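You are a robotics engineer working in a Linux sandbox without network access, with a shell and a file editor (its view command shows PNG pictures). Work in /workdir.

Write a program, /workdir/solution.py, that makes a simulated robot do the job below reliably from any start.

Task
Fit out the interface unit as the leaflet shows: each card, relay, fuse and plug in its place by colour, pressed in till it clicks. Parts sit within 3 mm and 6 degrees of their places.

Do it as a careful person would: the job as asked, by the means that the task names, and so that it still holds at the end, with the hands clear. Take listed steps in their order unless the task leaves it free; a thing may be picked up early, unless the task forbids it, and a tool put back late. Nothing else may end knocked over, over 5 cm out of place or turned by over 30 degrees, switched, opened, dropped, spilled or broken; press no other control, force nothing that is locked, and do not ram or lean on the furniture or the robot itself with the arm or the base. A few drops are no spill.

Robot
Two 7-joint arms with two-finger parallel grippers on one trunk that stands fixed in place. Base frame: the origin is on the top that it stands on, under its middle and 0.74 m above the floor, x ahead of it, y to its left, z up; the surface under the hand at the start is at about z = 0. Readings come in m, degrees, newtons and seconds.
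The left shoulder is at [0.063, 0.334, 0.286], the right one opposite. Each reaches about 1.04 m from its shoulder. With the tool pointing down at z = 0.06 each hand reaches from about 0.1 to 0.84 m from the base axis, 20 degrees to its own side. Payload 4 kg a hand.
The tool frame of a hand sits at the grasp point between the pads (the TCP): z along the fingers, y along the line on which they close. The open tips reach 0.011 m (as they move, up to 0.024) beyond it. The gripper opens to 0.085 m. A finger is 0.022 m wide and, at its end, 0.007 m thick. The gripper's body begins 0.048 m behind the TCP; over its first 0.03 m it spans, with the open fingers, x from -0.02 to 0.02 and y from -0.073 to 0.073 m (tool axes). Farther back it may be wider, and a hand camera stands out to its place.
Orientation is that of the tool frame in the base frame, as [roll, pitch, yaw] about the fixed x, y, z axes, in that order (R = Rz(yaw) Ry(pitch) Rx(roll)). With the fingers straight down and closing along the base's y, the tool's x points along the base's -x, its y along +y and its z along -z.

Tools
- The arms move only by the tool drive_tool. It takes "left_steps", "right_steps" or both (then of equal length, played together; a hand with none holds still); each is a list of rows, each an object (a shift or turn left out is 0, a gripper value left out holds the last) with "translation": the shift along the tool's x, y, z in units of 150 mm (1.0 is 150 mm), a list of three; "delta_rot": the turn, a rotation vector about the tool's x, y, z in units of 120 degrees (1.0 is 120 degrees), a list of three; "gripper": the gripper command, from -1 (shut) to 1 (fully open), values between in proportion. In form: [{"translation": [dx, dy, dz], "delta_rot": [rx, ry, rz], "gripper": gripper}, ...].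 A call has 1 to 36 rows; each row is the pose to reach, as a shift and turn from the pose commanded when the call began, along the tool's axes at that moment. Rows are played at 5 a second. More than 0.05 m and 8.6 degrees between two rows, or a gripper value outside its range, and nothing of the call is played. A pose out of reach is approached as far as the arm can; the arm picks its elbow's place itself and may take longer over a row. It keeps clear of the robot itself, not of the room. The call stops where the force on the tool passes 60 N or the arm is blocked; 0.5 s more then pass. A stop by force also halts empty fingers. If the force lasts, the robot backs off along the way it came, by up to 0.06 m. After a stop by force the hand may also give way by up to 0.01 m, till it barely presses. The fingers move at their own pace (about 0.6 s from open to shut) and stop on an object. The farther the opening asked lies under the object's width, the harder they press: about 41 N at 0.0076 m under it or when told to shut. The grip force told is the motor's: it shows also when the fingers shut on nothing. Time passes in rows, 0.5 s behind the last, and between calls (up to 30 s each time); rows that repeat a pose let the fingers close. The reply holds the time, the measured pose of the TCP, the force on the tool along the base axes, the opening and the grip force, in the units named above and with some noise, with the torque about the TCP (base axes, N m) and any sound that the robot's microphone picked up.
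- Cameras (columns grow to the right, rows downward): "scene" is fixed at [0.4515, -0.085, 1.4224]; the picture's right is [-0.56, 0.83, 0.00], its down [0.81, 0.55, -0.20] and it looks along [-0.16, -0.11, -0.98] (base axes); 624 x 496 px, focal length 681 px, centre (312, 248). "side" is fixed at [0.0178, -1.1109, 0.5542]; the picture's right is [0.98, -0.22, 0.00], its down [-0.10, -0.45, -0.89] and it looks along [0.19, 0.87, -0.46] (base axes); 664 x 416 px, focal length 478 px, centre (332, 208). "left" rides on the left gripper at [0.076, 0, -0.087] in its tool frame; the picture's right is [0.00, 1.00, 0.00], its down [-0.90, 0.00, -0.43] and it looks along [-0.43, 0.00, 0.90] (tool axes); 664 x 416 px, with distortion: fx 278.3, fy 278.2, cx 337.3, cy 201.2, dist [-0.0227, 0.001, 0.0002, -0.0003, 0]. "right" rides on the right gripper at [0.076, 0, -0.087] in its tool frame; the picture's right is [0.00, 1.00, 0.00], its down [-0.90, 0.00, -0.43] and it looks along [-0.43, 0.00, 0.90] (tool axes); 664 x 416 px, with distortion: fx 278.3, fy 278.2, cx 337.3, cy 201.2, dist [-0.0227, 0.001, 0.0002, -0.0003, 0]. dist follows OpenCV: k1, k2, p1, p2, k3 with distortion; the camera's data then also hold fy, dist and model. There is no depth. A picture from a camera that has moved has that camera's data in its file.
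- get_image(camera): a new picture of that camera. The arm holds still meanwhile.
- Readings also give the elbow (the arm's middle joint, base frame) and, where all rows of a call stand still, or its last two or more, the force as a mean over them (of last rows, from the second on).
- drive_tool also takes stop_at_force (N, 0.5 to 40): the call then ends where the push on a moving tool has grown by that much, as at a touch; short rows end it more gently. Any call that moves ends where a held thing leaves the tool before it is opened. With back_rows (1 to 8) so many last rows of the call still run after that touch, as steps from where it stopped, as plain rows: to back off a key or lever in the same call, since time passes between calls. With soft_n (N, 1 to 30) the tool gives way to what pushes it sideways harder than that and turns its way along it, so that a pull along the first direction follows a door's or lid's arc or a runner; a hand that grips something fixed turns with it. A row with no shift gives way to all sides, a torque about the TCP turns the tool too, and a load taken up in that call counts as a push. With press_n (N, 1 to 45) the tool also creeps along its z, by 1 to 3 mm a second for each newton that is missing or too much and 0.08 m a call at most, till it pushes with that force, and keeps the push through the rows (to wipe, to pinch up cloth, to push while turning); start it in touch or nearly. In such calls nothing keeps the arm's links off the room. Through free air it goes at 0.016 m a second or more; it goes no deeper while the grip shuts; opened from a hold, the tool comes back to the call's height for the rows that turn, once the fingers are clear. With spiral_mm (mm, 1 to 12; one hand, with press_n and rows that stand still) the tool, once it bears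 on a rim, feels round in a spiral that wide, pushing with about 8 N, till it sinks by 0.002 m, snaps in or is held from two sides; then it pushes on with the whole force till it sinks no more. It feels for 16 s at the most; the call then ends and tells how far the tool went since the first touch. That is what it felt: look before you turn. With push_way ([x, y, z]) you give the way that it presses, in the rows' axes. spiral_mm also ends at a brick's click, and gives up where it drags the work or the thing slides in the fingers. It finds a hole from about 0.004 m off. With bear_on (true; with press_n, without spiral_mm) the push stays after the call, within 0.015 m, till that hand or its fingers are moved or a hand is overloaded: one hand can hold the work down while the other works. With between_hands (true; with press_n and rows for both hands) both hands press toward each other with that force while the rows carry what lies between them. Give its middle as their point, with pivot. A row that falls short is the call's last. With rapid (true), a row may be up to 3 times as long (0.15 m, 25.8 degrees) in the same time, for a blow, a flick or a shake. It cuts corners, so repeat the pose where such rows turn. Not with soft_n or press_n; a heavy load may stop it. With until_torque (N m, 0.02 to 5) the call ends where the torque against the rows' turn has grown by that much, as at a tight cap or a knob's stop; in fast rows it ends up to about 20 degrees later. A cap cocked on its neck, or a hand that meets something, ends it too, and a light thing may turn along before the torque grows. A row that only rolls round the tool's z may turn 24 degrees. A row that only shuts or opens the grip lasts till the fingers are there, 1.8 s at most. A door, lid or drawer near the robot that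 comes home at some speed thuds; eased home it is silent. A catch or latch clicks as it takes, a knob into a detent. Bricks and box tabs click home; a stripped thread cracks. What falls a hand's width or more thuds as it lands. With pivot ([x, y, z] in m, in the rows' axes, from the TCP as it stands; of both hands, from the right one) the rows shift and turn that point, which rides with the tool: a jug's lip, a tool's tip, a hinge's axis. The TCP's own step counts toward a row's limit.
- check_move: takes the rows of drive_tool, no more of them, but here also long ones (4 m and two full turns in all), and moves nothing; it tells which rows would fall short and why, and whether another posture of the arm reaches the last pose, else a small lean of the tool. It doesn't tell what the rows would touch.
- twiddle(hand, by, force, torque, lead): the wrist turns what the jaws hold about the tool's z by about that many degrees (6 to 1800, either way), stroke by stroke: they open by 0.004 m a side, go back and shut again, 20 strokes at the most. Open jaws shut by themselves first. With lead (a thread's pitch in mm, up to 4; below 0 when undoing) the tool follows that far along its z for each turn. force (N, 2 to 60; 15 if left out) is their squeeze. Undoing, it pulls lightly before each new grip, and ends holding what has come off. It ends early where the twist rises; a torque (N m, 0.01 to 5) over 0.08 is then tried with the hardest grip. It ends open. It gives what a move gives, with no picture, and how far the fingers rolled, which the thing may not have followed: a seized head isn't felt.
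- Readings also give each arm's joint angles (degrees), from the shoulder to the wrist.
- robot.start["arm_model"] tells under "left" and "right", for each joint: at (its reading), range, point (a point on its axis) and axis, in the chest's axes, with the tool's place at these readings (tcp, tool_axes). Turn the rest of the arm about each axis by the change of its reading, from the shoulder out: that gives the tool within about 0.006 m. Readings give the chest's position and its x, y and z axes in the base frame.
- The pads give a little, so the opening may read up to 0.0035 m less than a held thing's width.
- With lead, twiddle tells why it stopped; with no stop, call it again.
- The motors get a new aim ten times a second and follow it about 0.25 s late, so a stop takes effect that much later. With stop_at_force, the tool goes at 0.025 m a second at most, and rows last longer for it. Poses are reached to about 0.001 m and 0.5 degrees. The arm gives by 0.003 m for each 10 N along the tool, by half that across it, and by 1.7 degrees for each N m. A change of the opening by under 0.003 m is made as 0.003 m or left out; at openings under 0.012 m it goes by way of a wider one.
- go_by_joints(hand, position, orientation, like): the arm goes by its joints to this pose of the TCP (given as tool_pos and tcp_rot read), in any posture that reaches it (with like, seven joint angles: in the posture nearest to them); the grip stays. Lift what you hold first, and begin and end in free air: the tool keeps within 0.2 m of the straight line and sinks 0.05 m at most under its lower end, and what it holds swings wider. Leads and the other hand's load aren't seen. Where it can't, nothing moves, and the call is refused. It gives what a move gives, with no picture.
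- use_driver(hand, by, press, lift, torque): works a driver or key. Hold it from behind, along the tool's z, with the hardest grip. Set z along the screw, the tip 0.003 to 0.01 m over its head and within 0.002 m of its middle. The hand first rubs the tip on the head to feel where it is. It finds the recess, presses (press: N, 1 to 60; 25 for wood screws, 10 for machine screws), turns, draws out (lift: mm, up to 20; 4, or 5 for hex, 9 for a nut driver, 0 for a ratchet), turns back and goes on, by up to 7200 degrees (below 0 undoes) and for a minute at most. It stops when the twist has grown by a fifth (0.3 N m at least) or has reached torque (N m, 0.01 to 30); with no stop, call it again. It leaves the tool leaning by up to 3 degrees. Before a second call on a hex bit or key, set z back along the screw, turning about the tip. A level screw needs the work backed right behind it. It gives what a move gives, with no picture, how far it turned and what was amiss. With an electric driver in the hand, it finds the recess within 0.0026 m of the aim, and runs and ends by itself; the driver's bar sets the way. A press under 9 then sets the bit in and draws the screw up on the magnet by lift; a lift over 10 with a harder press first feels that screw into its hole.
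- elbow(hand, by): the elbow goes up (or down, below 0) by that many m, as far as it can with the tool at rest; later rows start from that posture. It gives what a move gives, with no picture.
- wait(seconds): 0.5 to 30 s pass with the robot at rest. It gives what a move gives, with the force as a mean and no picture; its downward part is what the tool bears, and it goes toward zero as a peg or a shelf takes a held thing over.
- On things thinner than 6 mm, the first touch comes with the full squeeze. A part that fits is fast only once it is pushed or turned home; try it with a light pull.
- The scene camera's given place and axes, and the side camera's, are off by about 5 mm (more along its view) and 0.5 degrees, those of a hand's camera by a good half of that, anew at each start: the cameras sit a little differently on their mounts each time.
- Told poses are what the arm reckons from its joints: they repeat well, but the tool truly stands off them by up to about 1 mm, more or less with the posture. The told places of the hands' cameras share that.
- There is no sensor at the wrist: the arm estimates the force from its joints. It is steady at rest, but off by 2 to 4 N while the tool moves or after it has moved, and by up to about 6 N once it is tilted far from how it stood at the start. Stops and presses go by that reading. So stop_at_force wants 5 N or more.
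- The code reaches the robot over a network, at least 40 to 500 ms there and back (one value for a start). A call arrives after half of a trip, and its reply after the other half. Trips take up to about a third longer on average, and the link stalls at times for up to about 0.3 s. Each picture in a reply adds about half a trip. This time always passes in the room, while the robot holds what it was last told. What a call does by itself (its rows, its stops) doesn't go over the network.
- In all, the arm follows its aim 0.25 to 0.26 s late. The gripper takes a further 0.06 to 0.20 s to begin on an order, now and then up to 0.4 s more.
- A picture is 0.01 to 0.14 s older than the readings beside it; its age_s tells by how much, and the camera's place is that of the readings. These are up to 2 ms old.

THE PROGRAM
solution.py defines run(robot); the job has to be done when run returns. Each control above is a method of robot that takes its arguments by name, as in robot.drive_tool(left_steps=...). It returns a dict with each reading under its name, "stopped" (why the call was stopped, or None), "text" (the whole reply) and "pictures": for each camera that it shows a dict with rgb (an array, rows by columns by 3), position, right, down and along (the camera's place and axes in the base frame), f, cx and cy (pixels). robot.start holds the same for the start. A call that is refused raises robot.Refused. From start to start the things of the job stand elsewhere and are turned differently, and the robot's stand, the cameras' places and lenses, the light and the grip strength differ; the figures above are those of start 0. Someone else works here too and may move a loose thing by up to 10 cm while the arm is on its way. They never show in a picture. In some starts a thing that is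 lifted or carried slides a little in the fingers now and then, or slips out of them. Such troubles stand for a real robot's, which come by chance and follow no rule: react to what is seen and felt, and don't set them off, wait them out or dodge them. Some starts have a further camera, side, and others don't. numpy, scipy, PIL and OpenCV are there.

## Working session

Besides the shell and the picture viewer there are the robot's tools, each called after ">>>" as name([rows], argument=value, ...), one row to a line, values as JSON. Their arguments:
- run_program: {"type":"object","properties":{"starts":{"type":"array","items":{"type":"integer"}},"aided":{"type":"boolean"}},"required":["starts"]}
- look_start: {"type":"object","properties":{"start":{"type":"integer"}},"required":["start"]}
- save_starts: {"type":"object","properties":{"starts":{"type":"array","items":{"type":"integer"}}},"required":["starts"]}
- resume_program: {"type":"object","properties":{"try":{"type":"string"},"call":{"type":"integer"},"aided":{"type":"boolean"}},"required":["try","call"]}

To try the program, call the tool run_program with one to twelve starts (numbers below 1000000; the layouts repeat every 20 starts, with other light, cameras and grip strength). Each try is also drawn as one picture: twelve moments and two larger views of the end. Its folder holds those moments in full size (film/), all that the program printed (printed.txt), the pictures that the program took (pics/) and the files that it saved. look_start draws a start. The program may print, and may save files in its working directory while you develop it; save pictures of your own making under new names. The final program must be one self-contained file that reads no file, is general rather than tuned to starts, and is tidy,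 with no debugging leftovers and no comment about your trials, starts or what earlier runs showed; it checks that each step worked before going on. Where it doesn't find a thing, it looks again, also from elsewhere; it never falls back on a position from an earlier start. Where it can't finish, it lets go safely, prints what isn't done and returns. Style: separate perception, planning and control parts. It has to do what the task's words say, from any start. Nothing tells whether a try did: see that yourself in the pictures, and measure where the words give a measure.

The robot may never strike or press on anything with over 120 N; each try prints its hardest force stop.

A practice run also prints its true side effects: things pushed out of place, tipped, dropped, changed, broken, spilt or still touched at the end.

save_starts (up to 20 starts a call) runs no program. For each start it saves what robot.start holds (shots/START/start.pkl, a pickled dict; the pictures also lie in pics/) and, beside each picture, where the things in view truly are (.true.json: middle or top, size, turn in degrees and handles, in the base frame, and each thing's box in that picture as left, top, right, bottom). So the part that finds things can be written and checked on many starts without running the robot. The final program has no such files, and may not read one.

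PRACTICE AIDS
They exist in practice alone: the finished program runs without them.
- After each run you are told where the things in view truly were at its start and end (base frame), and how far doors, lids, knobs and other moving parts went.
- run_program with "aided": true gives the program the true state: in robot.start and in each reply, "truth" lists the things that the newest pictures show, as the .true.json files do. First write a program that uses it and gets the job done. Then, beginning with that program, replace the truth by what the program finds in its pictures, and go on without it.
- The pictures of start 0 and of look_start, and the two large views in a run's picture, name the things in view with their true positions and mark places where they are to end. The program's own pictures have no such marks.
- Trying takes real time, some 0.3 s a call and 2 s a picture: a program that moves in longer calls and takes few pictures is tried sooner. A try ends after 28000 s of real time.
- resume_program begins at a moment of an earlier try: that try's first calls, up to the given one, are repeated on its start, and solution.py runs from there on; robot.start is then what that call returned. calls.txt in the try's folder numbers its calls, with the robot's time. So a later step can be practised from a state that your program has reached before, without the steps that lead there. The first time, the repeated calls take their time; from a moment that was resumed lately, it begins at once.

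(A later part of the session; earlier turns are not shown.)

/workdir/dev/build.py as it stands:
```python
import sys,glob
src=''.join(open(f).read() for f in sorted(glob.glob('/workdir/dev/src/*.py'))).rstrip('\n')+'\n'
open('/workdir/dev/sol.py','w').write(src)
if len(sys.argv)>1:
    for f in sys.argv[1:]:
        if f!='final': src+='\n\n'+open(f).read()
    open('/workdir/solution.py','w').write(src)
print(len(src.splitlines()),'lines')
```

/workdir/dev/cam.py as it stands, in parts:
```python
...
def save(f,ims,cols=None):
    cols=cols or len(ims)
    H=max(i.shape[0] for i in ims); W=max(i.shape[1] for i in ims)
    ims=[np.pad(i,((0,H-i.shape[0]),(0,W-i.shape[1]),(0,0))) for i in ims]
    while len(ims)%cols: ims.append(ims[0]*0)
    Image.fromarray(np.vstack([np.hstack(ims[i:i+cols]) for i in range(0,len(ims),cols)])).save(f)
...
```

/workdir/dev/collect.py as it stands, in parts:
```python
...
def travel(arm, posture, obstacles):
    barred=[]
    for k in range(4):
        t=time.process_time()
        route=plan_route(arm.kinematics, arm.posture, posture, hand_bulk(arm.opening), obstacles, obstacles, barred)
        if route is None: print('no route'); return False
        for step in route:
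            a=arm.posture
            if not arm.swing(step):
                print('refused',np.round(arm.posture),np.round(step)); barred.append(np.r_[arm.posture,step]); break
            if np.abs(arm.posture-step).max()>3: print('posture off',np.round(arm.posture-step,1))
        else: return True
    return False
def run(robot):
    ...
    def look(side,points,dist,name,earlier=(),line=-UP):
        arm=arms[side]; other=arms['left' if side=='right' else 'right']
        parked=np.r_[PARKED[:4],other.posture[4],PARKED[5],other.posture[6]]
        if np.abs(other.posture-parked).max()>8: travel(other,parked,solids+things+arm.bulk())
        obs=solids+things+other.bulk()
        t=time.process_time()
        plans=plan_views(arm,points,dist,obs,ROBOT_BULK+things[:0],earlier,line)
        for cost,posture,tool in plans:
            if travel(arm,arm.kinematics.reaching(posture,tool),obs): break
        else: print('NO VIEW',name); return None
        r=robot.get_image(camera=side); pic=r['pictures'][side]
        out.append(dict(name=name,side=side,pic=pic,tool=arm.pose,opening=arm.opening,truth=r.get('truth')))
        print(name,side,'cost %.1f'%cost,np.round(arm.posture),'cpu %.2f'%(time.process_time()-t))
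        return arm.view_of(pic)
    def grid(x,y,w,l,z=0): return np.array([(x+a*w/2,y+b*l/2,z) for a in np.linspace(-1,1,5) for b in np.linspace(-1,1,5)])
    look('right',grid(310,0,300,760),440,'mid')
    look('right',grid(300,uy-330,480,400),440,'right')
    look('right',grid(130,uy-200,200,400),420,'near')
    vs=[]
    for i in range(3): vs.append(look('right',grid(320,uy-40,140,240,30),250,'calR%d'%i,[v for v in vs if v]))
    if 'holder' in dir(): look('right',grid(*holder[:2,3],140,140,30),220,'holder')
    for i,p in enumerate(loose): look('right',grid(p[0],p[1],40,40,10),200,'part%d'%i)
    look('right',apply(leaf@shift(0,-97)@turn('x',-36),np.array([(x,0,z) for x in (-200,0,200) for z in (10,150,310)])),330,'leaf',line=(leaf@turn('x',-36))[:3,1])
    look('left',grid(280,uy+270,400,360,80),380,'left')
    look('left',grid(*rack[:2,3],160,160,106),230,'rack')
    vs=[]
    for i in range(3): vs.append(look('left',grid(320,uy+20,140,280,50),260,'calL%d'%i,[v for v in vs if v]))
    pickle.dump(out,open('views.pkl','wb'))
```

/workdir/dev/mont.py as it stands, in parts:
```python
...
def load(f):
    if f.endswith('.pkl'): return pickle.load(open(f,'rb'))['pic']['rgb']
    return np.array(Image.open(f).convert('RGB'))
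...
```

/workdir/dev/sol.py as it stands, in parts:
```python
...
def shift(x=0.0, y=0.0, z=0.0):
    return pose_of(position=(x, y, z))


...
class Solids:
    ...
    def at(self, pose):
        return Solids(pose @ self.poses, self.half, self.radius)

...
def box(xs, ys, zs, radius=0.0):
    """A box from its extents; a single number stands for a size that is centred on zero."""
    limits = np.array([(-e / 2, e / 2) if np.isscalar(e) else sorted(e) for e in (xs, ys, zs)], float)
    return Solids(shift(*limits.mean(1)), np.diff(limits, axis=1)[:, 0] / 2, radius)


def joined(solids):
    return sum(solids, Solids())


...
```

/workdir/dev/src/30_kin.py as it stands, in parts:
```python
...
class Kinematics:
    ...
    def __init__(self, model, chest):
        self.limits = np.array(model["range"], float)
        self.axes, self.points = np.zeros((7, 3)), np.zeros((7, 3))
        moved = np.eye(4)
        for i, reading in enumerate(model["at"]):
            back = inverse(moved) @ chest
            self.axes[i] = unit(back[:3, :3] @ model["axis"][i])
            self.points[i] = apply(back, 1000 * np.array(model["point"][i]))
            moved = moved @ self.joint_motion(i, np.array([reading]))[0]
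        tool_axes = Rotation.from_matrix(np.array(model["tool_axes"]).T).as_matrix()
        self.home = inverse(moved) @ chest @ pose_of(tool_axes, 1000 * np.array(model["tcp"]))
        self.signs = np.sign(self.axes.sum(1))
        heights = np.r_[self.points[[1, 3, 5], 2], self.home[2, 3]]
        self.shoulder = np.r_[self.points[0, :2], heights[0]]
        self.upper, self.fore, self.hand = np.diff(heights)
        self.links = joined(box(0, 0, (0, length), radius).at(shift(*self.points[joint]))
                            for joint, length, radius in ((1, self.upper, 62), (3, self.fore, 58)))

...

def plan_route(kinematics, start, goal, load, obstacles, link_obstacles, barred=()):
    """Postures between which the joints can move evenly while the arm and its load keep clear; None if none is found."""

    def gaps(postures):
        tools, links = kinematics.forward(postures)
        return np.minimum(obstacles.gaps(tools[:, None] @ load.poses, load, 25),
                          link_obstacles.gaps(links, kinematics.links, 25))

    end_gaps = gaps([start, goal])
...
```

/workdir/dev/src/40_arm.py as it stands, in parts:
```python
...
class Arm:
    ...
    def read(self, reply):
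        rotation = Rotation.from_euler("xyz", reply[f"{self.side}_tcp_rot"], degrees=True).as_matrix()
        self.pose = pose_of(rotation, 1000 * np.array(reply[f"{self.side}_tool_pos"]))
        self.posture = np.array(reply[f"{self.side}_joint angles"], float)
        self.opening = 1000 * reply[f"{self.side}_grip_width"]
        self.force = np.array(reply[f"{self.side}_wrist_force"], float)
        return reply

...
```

```bash
cd /workdir; python3 - <<'EOF'
p='dev/src/30_kin.py'; s=open(p).read()
s=s.replace('''        self.links = joined(box(0, 0, (0, length), radius).at(shift(*self.points[joint]))
                            for joint, length, radius in ((1, self.upper, 62), (3, self.fore, 58)))''','''        self.links = joined(box(0, 0, span, radius).at(shift(*self.points[joint]))
                            for joint, span, radius in ((1, (170, self.upper), 60), (3, (0, self.fore), 56)))''')
s=s.replace("def plan_route(kinematics, start, goal, load, obstacles, link_obstacles, barred=()):","def plan_route(kinematics, start, goal, load, obstacles, barred=()):")
s=s.replace("link_obstacles.gaps(links","obstacles.gaps(links")
open(p,'w').write(s)
p='dev/collect.py'; s=open(p).read()
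s=s.replace("obstacles, obstacles, barred","obstacles, barred")
open(p,'w').write(s)
EOF
python3 dev/build.py dev/alltruth.py dev/collect.py
```

```text
697 lines
```

>>> run_program(starts=[0], aided=true)

```text
start 0: the program ran to its end; ended at 117 s after 47 calls; force stops 0; side effects: none; picture: runs/009_start0/film.png
truly, at the start (base frame, m): red plug-in card middle [0.176, -0.005, 0.067], turned -100.0 degrees; white plug-in card middle [0.163, -0.084, 0.067], turned -100.0 degrees; yellow plug-in card middle [0.19, 0.074, 0.067], turned -100.0 degrees; green plug-in card middle [0.169, -0.044, 0.067], turned -100.0 degrees; blue plug-in card middle [0.183, 0.034, 0.067], turned -100.0 degrees; orange relay middle [0.363, -0.489, 0.03], turned -86.0 degrees; purple relay middle [0.357, -0.397, 0.03], turned -86.0 degrees; purple relay middle [0.36, -0.443, 0.03], turned -86.0 degrees; orange relay middle [0.391, -0.653, 0.011], turned 77.0 degrees; pink fuse middle [0.146, -0.535, 0.005], turned 64.0 degrees; teal fuse middle [0.296, -0.448, 0.022], turned -86.0 degrees; green terminal plug middle [0.203, -0.379, 0.008], turned 142.0 degrees; green terminal plug middle [0.202, -0.488, 0.008], turned 117.0 degrees; relay holder middle [0.33, -0.468, 0.008], turned -86.0 degrees; leaflet middle [0.595, -0.299, 0.133], turned -87.0 degrees
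truly, at the end (base frame, m): red plug-in card middle [0.176, -0.005, 0.067], turned -100.0 degrees; white plug-in card middle [0.163, -0.084, 0.067], turned -100.0 degrees; yellow plug-in card middle [0.19, 0.074, 0.067], turned -100.0 degrees; green plug-in card middle [0.169, -0.044, 0.067], turned -100.0 degrees; blue plug-in card middle [0.183, 0.034, 0.067], turned -100.0 degrees; orange relay middle [0.363, -0.489, 0.03], turned -86.0 degrees; purple relay middle [0.357, -0.397, 0.03], turned -86.0 degrees; purple relay middle [0.36, -0.443, 0.03], turned -86.0 degrees; orange relay middle [0.391, -0.653, 0.011], turned 77.0 degrees; pink fuse middle [0.146, -0.535, 0.005], turned 64.0 degrees; teal fuse middle [0.296, -0.448, 0.022], turned -86.0 degrees; green terminal plug middle [0.203, -0.379, 0.008], turned 142.0 degrees; green terminal plug middle [0.202, -0.488, 0.008], turned 117.0 degrees; card holder middle [0.177, -0.003, 0.02], turned -100.0 degrees; leaflet middle [0.595, -0.299, 0.133], turned -87.0 degrees; relay holder middle [0.33, -0.468, 0.008], turned -86.0 degrees
posture off [ 3.4  0.3  2.5 -0.8  1.2  0.9 -0.6]
mid right cost 2.0 [ 71.   6.  -0.  98.  18.  71. -76.] cpu 0.15
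right right cost 2.0 [-12.  -8.   0. 112.  18.  74. -82.] cpu 0.17
near right cost 2.9 [  31.   13.   50.  108.    1.   93. -159.] cpu 0.16
calR0 right cost 0.7 [  43.   17.    1.  116.   14.   59. -141.] cpu 0.13
posture off [-4.7  0.3 -4.8 -0.2  0.4  0.1 -0.6]
calR1 right cost 2.9 [ 21.   2.  -5. 132.   5.  42.   1.] cpu 0.19
calR2 right cost 2.5 [ 18.  23.  -2. 107.   0.  66. 128.] cpu 0.21
holder right cost 0.9 [-51.  18.   2. 123. -23.  48. 130.] cpu 0.15
part0 right cost 0.4 [-62.  34.  -0. 104. -25.  45. 110.] cpu 0.19
part1 right cost 0.8 [-99.  30. -30. 120.  11.  50. 151.] cpu 0.14
part2 right cost 0.9 [-68.  24. -38. 135.  10.  42. 143.] cpu 0.11
part3 right cost 0.5 [-89.  28. -32. 125.   7.  46. 142.] cpu 0.12
leaf right cost 4.1 [ 3. 11. -1. 88.  2. 63. -5.] cpu 0.15
left left cost 2.0 [-28. -12. -43. 108. -26.  78.  81.] cpu 0.16
rack left cost 1.0 [ 47.  13.  -2. 110. -19.  62. 112.] cpu 0.18
calL0 left cost 0.8 [ 51.  52.  -0.  46. -14.  93. 129.] cpu 0.15
calL1 left cost 2.3 [ 18.  25. -35. 115. -18.  21.  58.] cpu 0.19
calL2 left cost 2.3 [ 77.  34.   1.  82.  19.  61. -85.] cpu 0.22
```

```bash
cd /workdir; cat > dev/sheet.py <<'EOF'
import sys,pickle,cv2,numpy as np
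sys.path.insert(0,'/workdir/dev')
from cam import save
V=pickle.load(open(sys.argv[1]+'/views.pkl','rb')); sc=float(sys.argv[2]) if len(sys.argv)>2 else 0.6
ims=[]
for v in V:
    im=cv2.resize(v['pic']['rgb'],None,fx=sc,fy=sc,interpolation=cv2.INTER_AREA); cv2.putText(im,v['name'],(4,14),0,0.5,(255,255,0),1); ims.append(im)
save('/workdir/view/sheet.png',ims,int(1700/664/sc))
EOF
python3 dev/sheet.py runs/009_start0; ls -la runs/009_start0 | head; du -sh runs; df -h . | tail -1
```

```text
total 15172
drwxr-xr-x  4 agent agent     4096 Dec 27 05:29 .
drwxr-xr-x 10 agent agent     4096 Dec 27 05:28 ..
-rw-r--r--  1 agent agent     1024 Jan  1  1970 calls.txt
drwxr-xr-x  2 agent agent     4096 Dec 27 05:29 film
-rw-r--r--  1 agent agent  1305340 Jan  1  1970 film.png
drwxr-xr-x  2 agent agent     4096 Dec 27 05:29 pics
-rw-r--r--  1 agent agent     1234 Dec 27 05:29 printed.txt
-rw-r--r--  1 agent agent    63343 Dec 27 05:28 solution.py
-rw-r--r--  1 agent agent 14136357 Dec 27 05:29 views.pkl
145M	runs
/dev/vda        252G  1.7G   80G   3% /
```

View /workdir/view/sheet.png

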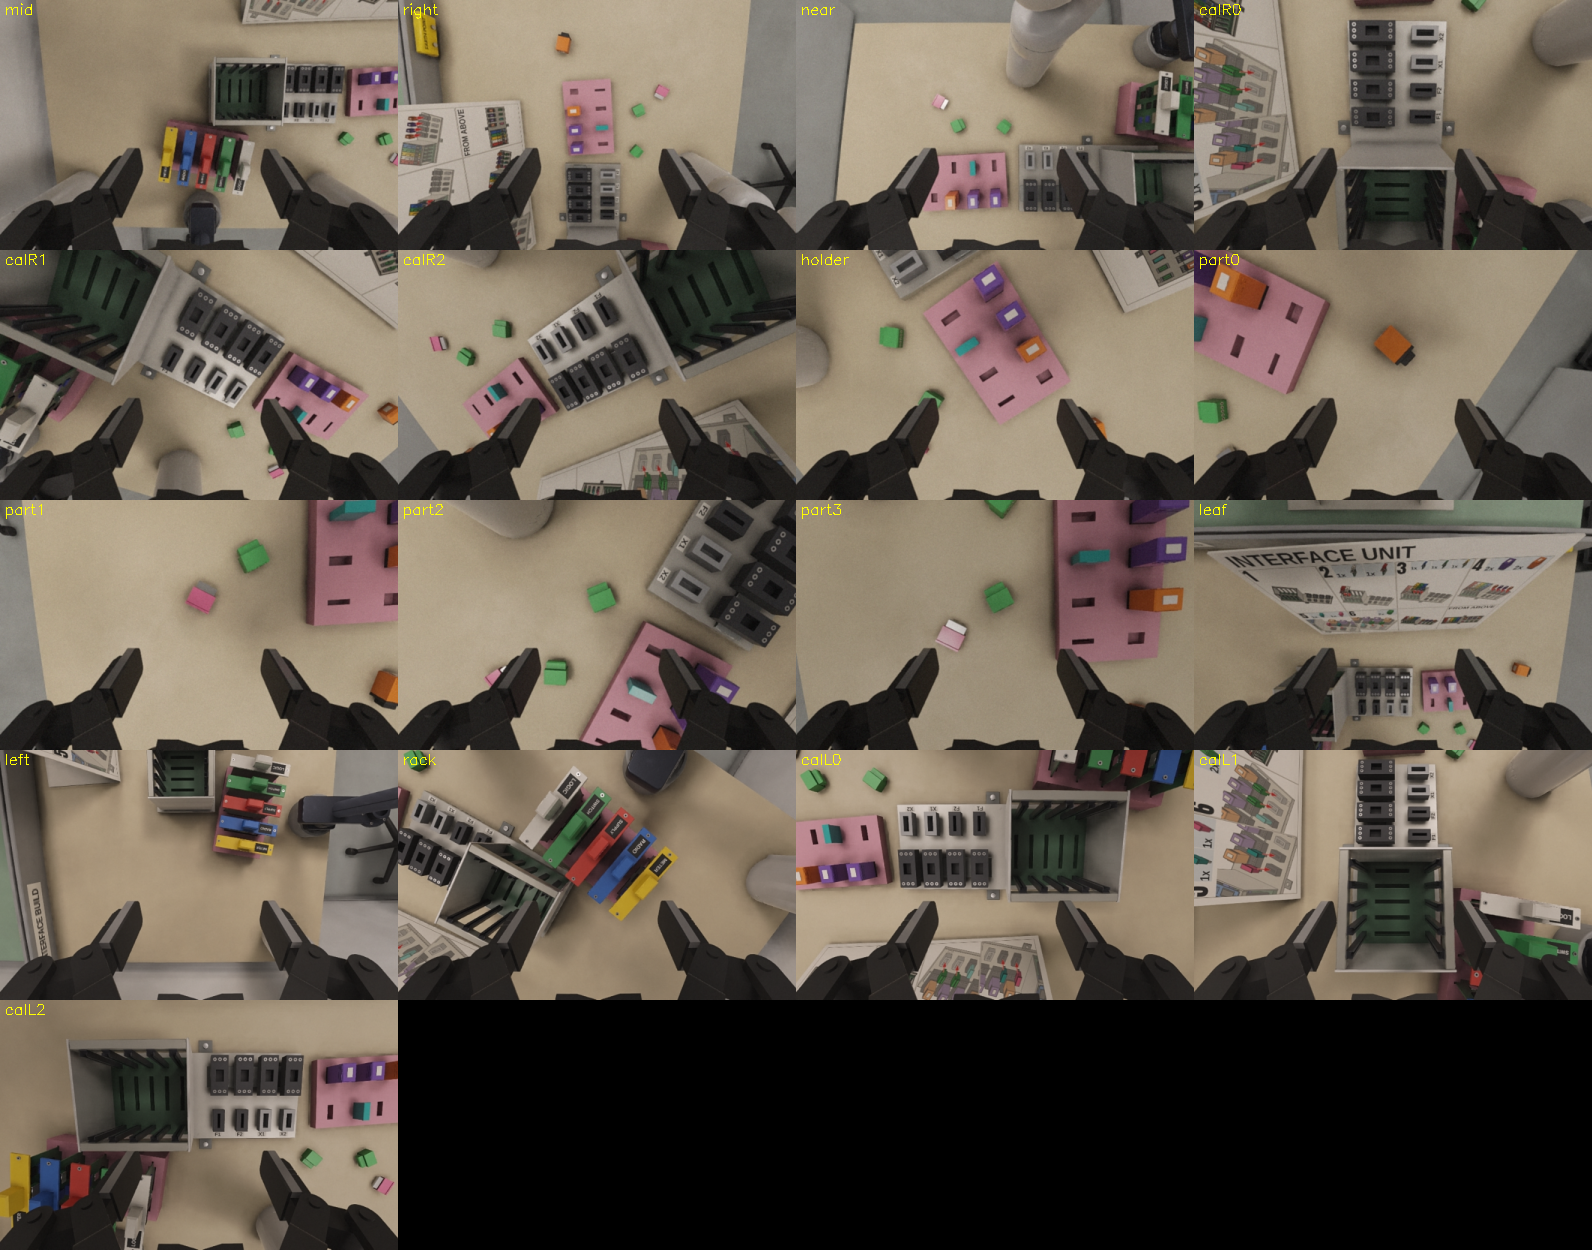

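```bash
cd /workdir; python3 - <<'EOF'
p='dev/collect.py'; s=open(p).read()
s=s.replace("        print(name,side,'cost %.1f'%cost,np.round(arm.posture),'cpu %.2f'%(time.process_time()-t))\n","")
s=s.replace(".max()>3: print('posture off'",".max()>12: print('posture off'")
s=s.replace("for x in (-200,0,200) for z in (10,150,310)])),330,'leaf'","for x in (100,150,200) for z in (20,70,120)])),230,'leaf'")
open(p,'w').write(s)
EOF
python3 dev/build.py dev/alltruth.py dev/collect.py
```

```text
696 lines
```

>>> run_program(starts=[21,22,23,24,25,26,27,28,29,30], aided=true)

```text
start 21: the program ran to its end; ended at 88 s after 43 calls; force stops 0; side effects: none; picture: runs/010_start21/film.png
truly, at the start (base frame, m): red plug-in card middle [0.227, 0.312, 0.067], turned -115.0 degrees; white plug-in card middle [0.193, 0.24, 0.067], turned -115.0 degrees; yellow plug-in card middle [0.261, 0.385, 0.067], turned -115.0 degrees; green plug-in card middle [0.21, 0.276, 0.067], turned -115.0 degrees; blue plug-in card middle [0.244, 0.349, 0.067], turned -115.0 degrees; orange relay middle [0.423, -0.345, 0.011], turned -78.0 degrees; purple relay middle [0.332, -0.221, 0.03], turned -90.0 degrees; purple relay middle [0.332, -0.267, 0.03], turned -90.0 degrees; orange relay middle [0.461, -0.444, 0.011], turned -103.0 degrees; pink fuse middle [0.189, -0.397, 0.005], turned 5.0 degrees; teal fuse middle [0.268, -0.267, 0.022], turned -90.0 degrees; green terminal plug middle [0.268, -0.221, 0.022], turned -90.0 degrees; green terminal plug middle [0.184, -0.266, 0.008], turned -141.0 degrees; leaflet middle [0.554, -0.055, 0.133], turned -106.0 degrees; relay holder middle [0.3, -0.29, 0.008], turned -90.0 degrees; card holder middle [0.228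, 0.314, 0.02], turned -115.0 degrees
truly, at the end (base frame, m): red plug-in card middle [0.227, 0.312, 0.067], turned -115.0 degrees; white plug-in card middle [0.193, 0.24, 0.067], turned -115.0 degrees; yellow plug-in card middle [0.261, 0.385, 0.067], turned -115.0 degrees; green plug-in card middle [0.21, 0.276, 0.067], turned -115.0 degrees; blue plug-in card middle [0.244, 0.349, 0.067], turned -115.0 degrees; orange relay middle [0.423, -0.345, 0.011], turned -78.0 degrees; purple relay middle [0.332, -0.221, 0.03], turned -90.0 degrees; purple relay middle [0.332, -0.267, 0.03], turned -90.0 degrees; orange relay middle [0.461, -0.444, 0.011], turned -103.0 degrees; pink fuse middle [0.189, -0.397, 0.005], turned 5.0 degrees; teal fuse middle [0.268, -0.267, 0.022], turned -90.0 degrees; green terminal plug middle [0.268, -0.221, 0.022], turned -90.0 degrees; green terminal plug middle [0.184, -0.266, 0.008], turned -141.0 degrees; leaflet middle [0.554, -0.055, 0.133], turned -106.0 degrees; card holder middle [0.228, 0.314, 0.02], turned -115.0 degrees; relay holder middle [0.3, -0.29, 0.008], turned -90.0 degrees

start 22: the program ran to its end; ended at 95 s after 43 calls; force stops 0; side effects: none; picture: runs/010_start22/film.png
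truly, at the start (base frame, m): red plug-in card middle [0.258, 0.354, 0.067], turned -96.0 degrees; white plug-in card middle [0.25, 0.275, 0.067], turned -96.0 degrees; yellow plug-in card middle [0.267, 0.434, 0.067], turned -96.0 degrees; green plug-in card middle [0.254, 0.314, 0.067], turned -96.0 degrees; blue plug-in card middle [0.262, 0.394, 0.067], turned -96.0 degrees; orange relay middle [0.332, -0.299, 0.03], turned -90.0 degrees; purple relay middle [0.332, -0.207, 0.03], turned -90.0 degrees; purple relay middle [0.332, -0.253, 0.03], turned -90.0 degrees; orange relay middle [0.428, -0.26, 0.011], turned 60.0 degrees; pink fuse middle [0.205, -0.428, 0.005], turned 40.0 degrees; teal fuse middle [0.203, -0.238, 0.005], turned 1.0 degrees; green terminal plug middle [0.268, -0.207, 0.022], turned -90.0 degrees; green terminal plug middle [0.14, -0.247, 0.008], turned 10.0 degrees; leaflet middle [0.569, -0.119, 0.133], turned -90.0 degrees; relay holder middle [0.3, -0.276, 0.008], turned -90.0 degrees
truly, at the end (base frame, m): red plug-in card middle [0.258, 0.354, 0.067], turned -96.0 degrees; white plug-in card middle [0.25, 0.275, 0.067], turned -96.0 degrees; yellow plug-in card middle [0.267, 0.434, 0.067], turned -96.0 degrees; green plug-in card middle [0.254, 0.314, 0.067], turned -96.0 degrees; blue plug-in card middle [0.262, 0.394, 0.067], turned -96.0 degrees; orange relay middle [0.332, -0.299, 0.03], turned -90.0 degrees; purple relay middle [0.332, -0.207, 0.03], turned -90.0 degrees; purple relay middle [0.332, -0.253, 0.03], turned -90.0 degrees; orange relay middle [0.428, -0.26, 0.011], turned 60.0 degrees; pink fuse middle [0.205, -0.428, 0.005], turned 40.0 degrees; teal fuse middle [0.203, -0.238, 0.005], turned 1.0 degrees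; green terminal plug middle [0.268, -0.207, 0.022], turned -90.0 degrees; green terminal plug middle [0.14, -0.247, 0.008], turned 10.0 degrees; leaflet middle [0.569, -0.119, 0.133], turned -90.0 degrees; card holder middle [0.258, 0.356, 0.02], turned -96.0 degrees; relay holder middle [0.3, -0.276, 0.008], turned -90.0 degrees

start 23: the program ran to its end; ended at 82 s after 48 calls; force stops 0; side effects: none; picture: runs/010_start23/film.png
truly, at the start (base frame, m): red plug-in card middle [0.355, 0.546, 0.067], turned -86.0 degrees; white plug-in card middle [0.361, 0.466, 0.067], turned -86.0 degrees; yellow plug-in card middle [0.35, 0.626, 0.067], turned -86.0 degrees; green plug-in card middle [0.358, 0.506, 0.067], turned -86.0 degrees; blue plug-in card middle [0.352, 0.586, 0.067], turned -86.0 degrees; orange relay middle [0.332, -0.113, 0.03], turned -90.0 degrees; purple relay middle [0.399, -0.02, 0.011], turned -149.0 degrees; purple relay middle [0.332, -0.067, 0.03], turned -90.0 degrees; orange relay middle [0.337, -0.203, 0.011], turned 158.0 degrees; pink fuse middle [0.131, -0.204, 0.005], turned -148.0 degrees; teal fuse middle [0.131, -0.017, 0.005], turned -50.0 degrees; green terminal plug middle [0.181, 0.101, 0.008], turned -177.0 degrees; green terminal plug middle [0.101, -0.095, 0.008], turned 137.0 degrees; leaflet middle [0.581, -0.003, 0.133], turned -91.0 degrees; relay holder middle [0.3, -0.09, 0.008], turned -90.0 degrees; card holder middle [0.355, 0.548, 0.02], turned -86.0 degrees
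truly, at the end (base frame, m): red plug-in card middle [0.355, 0.546, 0.067], turned -86.0 degrees; white plug-in card middle [0.361, 0.466, 0.067], turned -86.0 degrees; yellow plug-in card middle [0.35, 0.626, 0.067], turned -86.0 degrees; green plug-in card middle [0.358, 0.506, 0.067], turned -86.0 degrees; blue plug-in card middle [0.352, 0.586, 0.067], turned -86.0 degrees; orange relay middle [0.332, -0.113, 0.03], turned -90.0 degrees; purple relay middle [0.399, -0.02, 0.011], turned -149.0 degrees; purple relay middle [0.332, -0.067, 0.03], turned -90.0 degrees; orange relay middle [0.337, -0.203, 0.011], turned 158.0 degrees; pink fuse middle [0.131, -0.204, 0.005], turned -148.0 degrees; teal fuse middle [0.131, -0.017, 0.005], turned -50.0 degrees; green terminal plug middle [0.181, 0.101, 0.008], turned -177.0 degrees; green terminal plug middle [0.101, -0.095, 0.008], turned 137.0 degrees; relay holder middle [0.3, -0.09, 0.008], turned -90.0 degrees; leaflet middle [0.581, -0.003, 0.133], turned -91.0 degrees; card holder middle [0.355, 0.548, 0.02], turned -86.0 degrees

start 24: the program ran to its end; ended at 83 s after 42 calls; force stops 0; side effects: none; picture: runs/010_start24/film.png
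truly, at the start (base frame, m): red plug-in card middle [0.214, 0.557, 0.067], turned -59.0 degrees; white plug-in card middle [0.255, 0.488, 0.067], turned -59.0 degrees; yellow plug-in card middle [0.173, 0.625, 0.067], turned -59.0 degrees; green plug-in card middle [0.235, 0.523, 0.067], turned -59.0 degrees; blue plug-in card middle [0.193, 0.591, 0.067], turned -59.0 degrees; orange relay middle [0.401, -0.091, 0.011], turned 72.0 degrees; purple relay middle [0.42, 0.002, 0.011], turned 76.0 degrees; purple relay middle [0.332, -0.067, 0.03], turned -90.0 degrees; orange relay middle [0.24, -0.288, 0.011], turned 100.0 degrees; pink fuse middle [0.218, -0.157, 0.005], turned 147.0 degrees; teal fuse middle [0.268, -0.067, 0.022], turned -90.0 degrees; green terminal plug middle [0.121, 0.088, 0.008], turned 70.0 degrees; green terminal plug middle [0.268, -0.113, 0.022], turned -90.0 degrees; leaflet middle [0.573, 0.059, 0.133], turned -93.0 degrees; card holder middle [0.213, 0.558, 0.02], turned -59.0 degrees; relay holder middle [0.3, -0.09, 0.008], turned -90.0 degrees
truly, at the end (base frame, m): red plug-in card middle [0.214, 0.557, 0.067], turned -59.0 degrees; white plug-in card middle [0.255, 0.488, 0.067], turned -59.0 degrees; yellow plug-in card middle [0.173, 0.625, 0.067], turned -59.0 degrees; green plug-in card middle [0.235, 0.523, 0.067], turned -59.0 degrees; blue plug-in card middle [0.193, 0.591, 0.067], turned -59.0 degrees; orange relay middle [0.401, -0.091, 0.011], turned 72.0 degrees; purple relay middle [0.42, 0.002, 0.011], turned 76.0 degrees; purple relay middle [0.332, -0.067, 0.03], turned -90.0 degrees; orange relay middle [0.24, -0.288, 0.011], turned 100.0 degrees; pink fuse middle [0.218, -0.157, 0.005], turned 147.0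 degrees; teal fuse middle [0.268, -0.067, 0.022], turned -90.0 degrees; green terminal plug middle [0.121, 0.088, 0.008], turned 70.0 degrees; green terminal plug middle [0.268, -0.113, 0.022], turned -90.0 degrees; leaflet middle [0.573, 0.059, 0.133], turned -93.0 degrees; relay holder middle [0.3, -0.09, 0.008], turned -90.0 degrees; card holder middle [0.213, 0.558, 0.02], turned -59.0 degrees
refused [  48.   25.   20.   74.   24.   52. -143.] [   0.   -5.    0.   45.   25.   45. -144.]

start 25: the program ran to its end; ended at 82 s after 44 calls; force stops 0; side effects: none; picture: runs/010_start25/film.png
truly, at the start (base frame, m): red plug-in card middle [0.431, 0.428, 0.067], turned -87.0 degrees; white plug-in card middle [0.435, 0.349, 0.067], turned -87.0 degrees; yellow plug-in card middle [0.426, 0.508, 0.067], turned -87.0 degrees; green plug-in card middle [0.433, 0.388, 0.067], turned -87.0 degrees; blue plug-in card middle [0.428, 0.468, 0.067], turned -87.0 degrees; orange relay middle [0.407, -0.206, 0.011], turned -165.0 degrees; purple relay middle [0.237, -0.102, 0.03], turned -76.0 degrees; purple relay middle [0.395, -0.114, 0.011], turned -97.0 degrees; orange relay middle [0.368, -0.318, 0.011], turned -75.0 degrees; pink fuse middle [0.208, -0.252, 0.022], turned -76.0 degrees; teal fuse middle [0.186, -0.162, 0.022], turned -76.0 degrees; green terminal plug middle [0.175, -0.118, 0.022], turned -76.0 degrees; green terminal plug middle [0.197, -0.207, 0.022], turned -76.0 degrees; leaflet middle [0.574, -0.095, 0.133], turned -89.0 degrees; card holder middle [0.431, 0.43, 0.02], turned -87.0 degrees; relay holder middle [0.223, -0.177, 0.008], turned -76.0 degrees
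truly, at the end (base frame, m): red plug-in card middle [0.431, 0.428, 0.067], turned -87.0 degrees; white plug-in card middle [0.435, 0.349, 0.067], turned -87.0 degrees; yellow plug-in card middle [0.426, 0.508, 0.067], turned -87.0 degrees; green plug-in card middle [0.433, 0.388, 0.067], turned -87.0 degrees; blue plug-in card middle [0.428, 0.468, 0.067], turned -87.0 degrees; orange relay middle [0.407, -0.206, 0.011], turned -165.0 degrees; purple relay middle [0.237, -0.102, 0.03], turned -76.0 degrees; purple relay middle [0.395, -0.114, 0.011], turned -97.0 degrees; orange relay middle [0.368, -0.318, 0.011], turned -75.0 degrees; pink fuse middle [0.208, -0.252, 0.022], turned -76.0 degrees; teal fuse middle [0.186, -0.162, 0.022], turned -76.0 degrees; green terminal plug middle [0.175, -0.118, 0.022], turned -76.0 degrees; green terminal plug middle [0.197, -0.207, 0.022], turned -76.0 degrees; card holder middle [0.431, 0.43, 0.02], turned -87.0 degrees; leaflet middle [0.574, -0.095, 0.133], turned -89.0 degrees; relay holder middle [0.223, -0.177, 0.008], turned -76.0 degrees

start 26: the program ran to its end; ended at 79 s after 40 calls; force stops 0; side effects: none; picture: runs/010_start26/film.png
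truly, at the start (base frame, m): red plug-in card middle [0.334, 0.45, 0.067], turned -109.0 degrees; white plug-in card middle [0.307, 0.374, 0.067], turned -109.0 degrees; yellow plug-in card middle [0.36, 0.525, 0.067], turned -109.0 degrees; green plug-in card middle [0.32, 0.412, 0.067], turned -109.0 degrees; blue plug-in card middle [0.347, 0.488, 0.067], turned -109.0 degrees; orange relay middle [0.447, -0.215, 0.011], turned -42.0 degrees; purple relay middle [0.144, -0.084, 0.03], turned -58.0 degrees; purple relay middle [0.33, -0.073, 0.011], turned -58.0 degrees; orange relay middle [0.339, -0.273, 0.011], turned -24.0 degrees; pink fuse middle [0.163, -0.235, 0.022], turned -58.0 degrees; teal fuse middle [0.114, -0.157, 0.022], turned -58.0 degrees; green terminal plug middle [0.09, -0.118, 0.022], turned -58.0 degrees; green terminal plug middle [0.138, -0.196, 0.022], turned -58.0 degrees; leaflet middle [0.543, 0.079, 0.133], turned -95.0 degrees; card holder middle [0.334, 0.451, 0.02], turned -109.0 degrees; relay holder middle [0.153, -0.159, 0.008], turned -58.0 degrees
truly, at the end (base frame, m): red plug-in card middle [0.334, 0.45, 0.067], turned -109.0 degrees; white plug-in card middle [0.307, 0.374, 0.067], turned -109.0 degrees; yellow plug-in card middle [0.36, 0.525, 0.067], turned -109.0 degrees; green plug-in card middle [0.32, 0.412, 0.067], turned -109.0 degrees; blue plug-in card middle [0.347, 0.488, 0.067], turned -109.0 degrees; orange relay middle [0.447, -0.215, 0.011], turned -42.0 degrees; purple relay middle [0.144, -0.084, 0.03], turned -58.0 degrees; purple relay middle [0.33, -0.073, 0.011], turned -58.0 degrees; orange relay middle [0.339, -0.273, 0.011], turned -24.0 degrees; pink fuse middle [0.163, -0.235, 0.022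], turned -58.0 degrees; teal fuse middle [0.114, -0.157, 0.022], turned -58.0 degrees; green terminal plug middle [0.09, -0.118, 0.022], turned -58.0 degrees; green terminal plug middle [0.138, -0.196, 0.022], turned -58.0 degrees; leaflet middle [0.569, 0.072, 0.133], turned -89.0 degrees; card holder middle [0.334, 0.451, 0.02], turned -109.0 degrees; relay holder middle [0.153, -0.159, 0.008], turned -58.0 degrees

start 27: the program ran to its end; ended at 105 s after 50 calls; force stops 0; side effects: none; picture: runs/010_start27/film.png
truly, at the start (base frame, m): red plug-in card middle [0.204, 0.124, 0.067], turned -115.0 degrees; white plug-in card middle [0.17, 0.051, 0.067], turned -115.0 degrees; yellow plug-in card middle [0.238, 0.196, 0.067], turned -115.0 degrees; green plug-in card middle [0.187, 0.088, 0.067], turned -115.0 degrees; blue plug-in card middle [0.221, 0.16, 0.067], turned -115.0 degrees; orange relay middle [0.285, -0.496, 0.03], turned -120.0 degrees; purple relay middle [0.416, -0.4, 0.011], turned -85.0 degrees; purple relay middle [0.308, -0.456, 0.03], turned -120.0 degrees; orange relay middle [0.438, -0.568, 0.011], turned 42.0 degrees; pink fuse middle [0.201, -0.624, 0.005], turned -67.0 degrees; teal fuse middle [0.252, -0.425, 0.022], turned -120.0 degrees; green terminal plug middle [0.275, -0.385, 0.022], turned -120.0 degrees; green terminal plug middle [0.23, -0.465, 0.022], turned -120.0 degrees; relay holder middle [0.269, -0.461, 0.008], turned -120.0 degrees; leaflet middle [0.592, -0.322, 0.133], turned -93.0 degrees
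truly, at the end (base frame, m): red plug-in card middle [0.204, 0.124, 0.067], turned -115.0 degrees; white plug-in card middle [0.17, 0.051, 0.067], turned -115.0 degrees; yellow plug-in card middle [0.238, 0.196, 0.067], turned -115.0 degrees; green plug-in card middle [0.187, 0.088, 0.067], turned -115.0 degrees; blue plug-in card middle [0.221, 0.16, 0.067], turned -115.0 degrees; orange relay middle [0.285, -0.496, 0.03], turned -120.0 degrees; purple relay middle [0.416, -0.4, 0.011], turned -85.0 degrees; purple relay middle [0.308, -0.456, 0.03], turned -120.0 degrees; orange relay middle [0.438, -0.568, 0.011], turned 42.0 degrees; pink fuse middle [0.201, -0.624, 0.005], turned -67.0 degrees; teal fuse middle [0.252, -0.425, 0.022], turned -120.0 degrees; green terminal plug middle [0.275, -0.385, 0.022], turned -120.0 degrees; green terminal plug middle [0.23, -0.465, 0.022], turned -120.0 degrees; card holder middle [0.204, 0.125, 0.02], turned -115.0 degrees; relay holder middle [0.269, -0.461, 0.008], turned -120.0 degrees; leaflet middle [0.592, -0.322, 0.133], turned -93.0 degrees

start 28: the program ran to its end; ended at 95 s after 46 calls; force stops 0; side effects: none; picture: runs/010_start28/film.png
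truly, at the start (base frame, m): red plug-in card middle [0.206, 0.153, 0.067], turned -117.0 degrees; white plug-in card middle [0.169, 0.082, 0.067], turned -117.0 degrees; yellow plug-in card middle [0.243, 0.224, 0.067], turned -117.0 degrees; green plug-in card middle [0.187, 0.117, 0.067], turned -117.0 degrees; blue plug-in card middle [0.224, 0.188, 0.067], turned -117.0 degrees; orange relay middle [0.357, -0.508, 0.03], turned -90.0 degrees; purple relay middle [0.357, -0.416, 0.03], turned -90.0 degrees; purple relay middle [0.357, -0.462, 0.03], turned -90.0 degrees; orange relay middle [0.336, -0.648, 0.011], turned -70.0 degrees; pink fuse middle [0.217, -0.551, 0.005], turned -45.0 degrees; teal fuse middle [0.122, -0.381, 0.005], turned 95.0 degrees; green terminal plug middle [0.217, -0.426, 0.008], turned -134.0 degrees; green terminal plug middle [0.293, -0.508, 0.022], turned -90.0 degrees; leaflet middle [0.536, -0.432, 0.133], turned -82.0 degrees; relay holder middle [0.325, -0.485, 0.008], turned -90.0 degrees
truly, at the end (base frame, m): red plug-in card middle [0.206, 0.153, 0.067], turned -117.0 degrees; white plug-in card middle [0.169, 0.082, 0.067], turned -117.0 degrees; yellow plug-in card middle [0.243, 0.224, 0.067], turned -117.0 degrees; green plug-in card middle [0.187, 0.117, 0.067], turned -117.0 degrees; blue plug-in card middle [0.224, 0.188, 0.067], turned -117.0 degrees; orange relay middle [0.357, -0.508, 0.03], turned -90.0 degrees; purple relay middle [0.357, -0.416, 0.03], turned -90.0 degrees; purple relay middle [0.357, -0.462, 0.03], turned -90.0 degrees; orange relay middle [0.336, -0.648, 0.011], turned -70.0 degrees; pink fuse middle [0.217, -0.551, 0.005], turned -45.0 degrees; teal fuse middle [0.122, -0.381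, 0.005], turned 95.0 degrees; green terminal plug middle [0.217, -0.426, 0.008], turned -134.0 degrees; green terminal plug middle [0.293, -0.508, 0.022], turned -90.0 degrees; card holder middle [0.207, 0.154, 0.02], turned -117.0 degrees; relay holder middle [0.325, -0.485, 0.008], turned -90.0 degrees; leaflet middle [0.536, -0.432, 0.133], turned -82.0 degrees

start 29: the program ran to its end; ended at 101 s after 44 calls; force stops 0; side effects: none; picture: runs/010_start29/film.png
truly, at the start (base frame, m): red plug-in card middle [0.34, 0.414, 0.067], turned -67.0 degrees; white plug-in card middle [0.371, 0.341, 0.067], turned -67.0 degrees; yellow plug-in card middle [0.308, 0.488, 0.067], turned -67.0 degrees; green plug-in card middle [0.355, 0.377, 0.067], turned -67.0 degrees; blue plug-in card middle [0.324, 0.451, 0.067], turned -67.0 degrees; orange relay middle [0.434, -0.267, 0.011], turned 126.0 degrees; purple relay middle [0.332, -0.121, 0.03], turned -90.0 degrees; purple relay middle [0.406, -0.194, 0.011], turned -107.0 degrees; orange relay middle [0.378, -0.337, 0.011], turned -33.0 degrees; pink fuse middle [0.27, -0.325, 0.005], turned 143.0 degrees; teal fuse middle [0.268, -0.167, 0.022], turned -90.0 degrees; green terminal plug middle [0.111, -0.012, 0.008], turned -13.0 degrees; green terminal plug middle [0.268, -0.213, 0.022], turned -90.0 degrees; leaflet middle [0.58, -0.039, 0.133], turned -92.0 degrees; relay holder middle [0.3, -0.19, 0.008], turned -90.0 degrees; card holder middle [0.339, 0.416, 0.02], turned -67.0 degrees
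truly, at the end (base frame, m): red plug-in card middle [0.34, 0.414, 0.067], turned -67.0 degrees; white plug-in card middle [0.371, 0.341, 0.067], turned -67.0 degrees; yellow plug-in card middle [0.308, 0.488, 0.067], turned -67.0 degrees; green plug-in card middle [0.355, 0.377, 0.067], turned -67.0 degrees; blue plug-in card middle [0.324, 0.451, 0.067], turned -67.0 degrees; orange relay middle [0.434, -0.267, 0.011], turned 126.0 degrees; purple relay middle [0.332, -0.121, 0.03], turned -90.0 degrees; purple relay middle [0.406, -0.194, 0.011], turned -107.0 degrees; orange relay middle [0.378, -0.337, 0.011], turned -33.0 degrees; pink fuse middle [0.27, -0.325, 0.005], turned 143.0 degrees; teal fuse middle [0.268, -0.167, 0.022], turned -90.0 degrees; green terminal plug middle [0.111, -0.012, 0.008], turned -13.0 degrees; green terminal plug middle [0.268, -0.213, 0.022], turned -90.0 degrees; card holder middle [0.339, 0.416, 0.02], turned -67.0 degrees; leaflet middle [0.58, -0.039, 0.133], turned -92.0 degrees; relay holder middle [0.3, -0.19, 0.008], turned -90.0 degrees
posture off [14.3 -0.3 14.1  0.5  0.2 -0.  -0.3]

start 30: the program ran to its end; ended at 80 s after 39 calls; force stops 0; side effects: none; picture: runs/010_start30/film.png
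truly, at the start (base frame, m): red plug-in card middle [0.227, 0.461, 0.067], turned -67.0 degrees; white plug-in card middle [0.258, 0.387, 0.067], turned -67.0 degrees; yellow plug-in card middle [0.196, 0.535, 0.067], turned -67.0 degrees; green plug-in card middle [0.243, 0.424, 0.067], turned -67.0 degrees; blue plug-in card middle [0.212, 0.498, 0.067], turned -67.0 degrees; orange relay middle [0.441, -0.154, 0.011], turned 87.0 degrees; purple relay middle [0.332, -0.121, 0.03], turned -90.0 degrees; purple relay middle [0.332, -0.167, 0.03], turned -90.0 degrees; orange relay middle [0.45, -0.262, 0.011], turned -118.0 degrees; pink fuse middle [0.108, -0.248, 0.005], turned 39.0 degrees; teal fuse middle [0.109, -0.123, 0.005], turned -116.0 degrees; green terminal plug middle [0.098, -0.034, 0.008], turned -42.0 degrees; green terminal plug middle [0.268, -0.213, 0.022], turned -90.0 degrees; leaflet middle [0.59, 0.043, 0.133], turned -90.0 degrees; relay holder middle [0.3, -0.19, 0.008], turned -90.0 degrees; card holder middle [0.227, 0.462, 0.02], turned -67.0 degrees
truly, at the end (base frame, m): red plug-in card middle [0.227, 0.461, 0.067], turned -67.0 degrees; white plug-in card middle [0.258, 0.387, 0.067], turned -67.0 degrees; yellow plug-in card middle [0.196, 0.535, 0.067], turned -67.0 degrees; green plug-in card middle [0.243, 0.424, 0.067], turned -67.0 degrees; blue plug-in card middle [0.212, 0.498, 0.067], turned -67.0 degrees; orange relay middle [0.441, -0.154, 0.011], turned 87.0 degrees; purple relay middle [0.332, -0.121, 0.03], turned -90.0 degrees; purple relay middle [0.332, -0.167, 0.03], turned -90.0 degrees; orange relay middle [0.45, -0.262, 0.011], turned -118.0 degrees; pink fuse middle [0.108, -0.248, 0.005], turned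 39.0 degrees; teal fuse middle [0.109, -0.123, 0.005], turned -116.0 degrees; green terminal plug middle [0.098, -0.034, 0.008], turned -42.0 degrees; green terminal plug middle [0.268, -0.213, 0.022], turned -90.0 degrees; card holder middle [0.227, 0.462, 0.02], turned -67.0 degrees; leaflet middle [0.59, 0.043, 0.133], turned -90.0 degrees
```

```bash
cd /workdir; python3 - <<'EOF'
import pickle
V=pickle.load(open('runs/010_start26/views.pkl','rb'))
for v in V:
    print(v['name'],v['tool'][:3,3].round(),[(t['centre'],t['yaw']) for t in v['truth'] if t['name']=='leaflet'])
EOF
python3 dev/sheet.py runs/010_start26
```

```text
mid [356.   0. 334.] [([0.543, 0.079, 0.133], -95.0)]
right [ 300. -157.  334.] [([0.543, 0.079, 0.133], -95.0)]
near [176.  20. 313.] [([0.543, 0.079, 0.133], -95.0)]
calR0 [320. 134. 174.] [([0.543, 0.079, 0.133], -95.0)]
calR1 [294. 180. 179.] [([0.543, 0.079, 0.133], -95.0)]
calR2 [305. 178. 180.] [([0.543, 0.079, 0.133], -95.0)]
holder [289. -60. 144.] [([0.543, 0.079, 0.133], -95.0)]
part0 [ 276. -234.  104.] [([0.543, 0.079, 0.133], -95.0)]
part1 [  74. -117.  104.] []
part2 [150. -40. 107.] [([0.543, 0.079, 0.133], -95.0)]
leaf [387. -85. 119.] [([0.543, 0.079, 0.133], -95.0)]
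left [279. 444. 353.] []
rack [257. 517. 230.] []
calL0 [300. 213. 208.] [([0.569, 0.072, 0.133], -89.0)]
calL1 [393. 266. 191.] [([0.569, 0.072, 0.133], -89.0)]
calL2 [320. 157. 188.] [([0.569, 0.072, 0.133], -89.0)]
```

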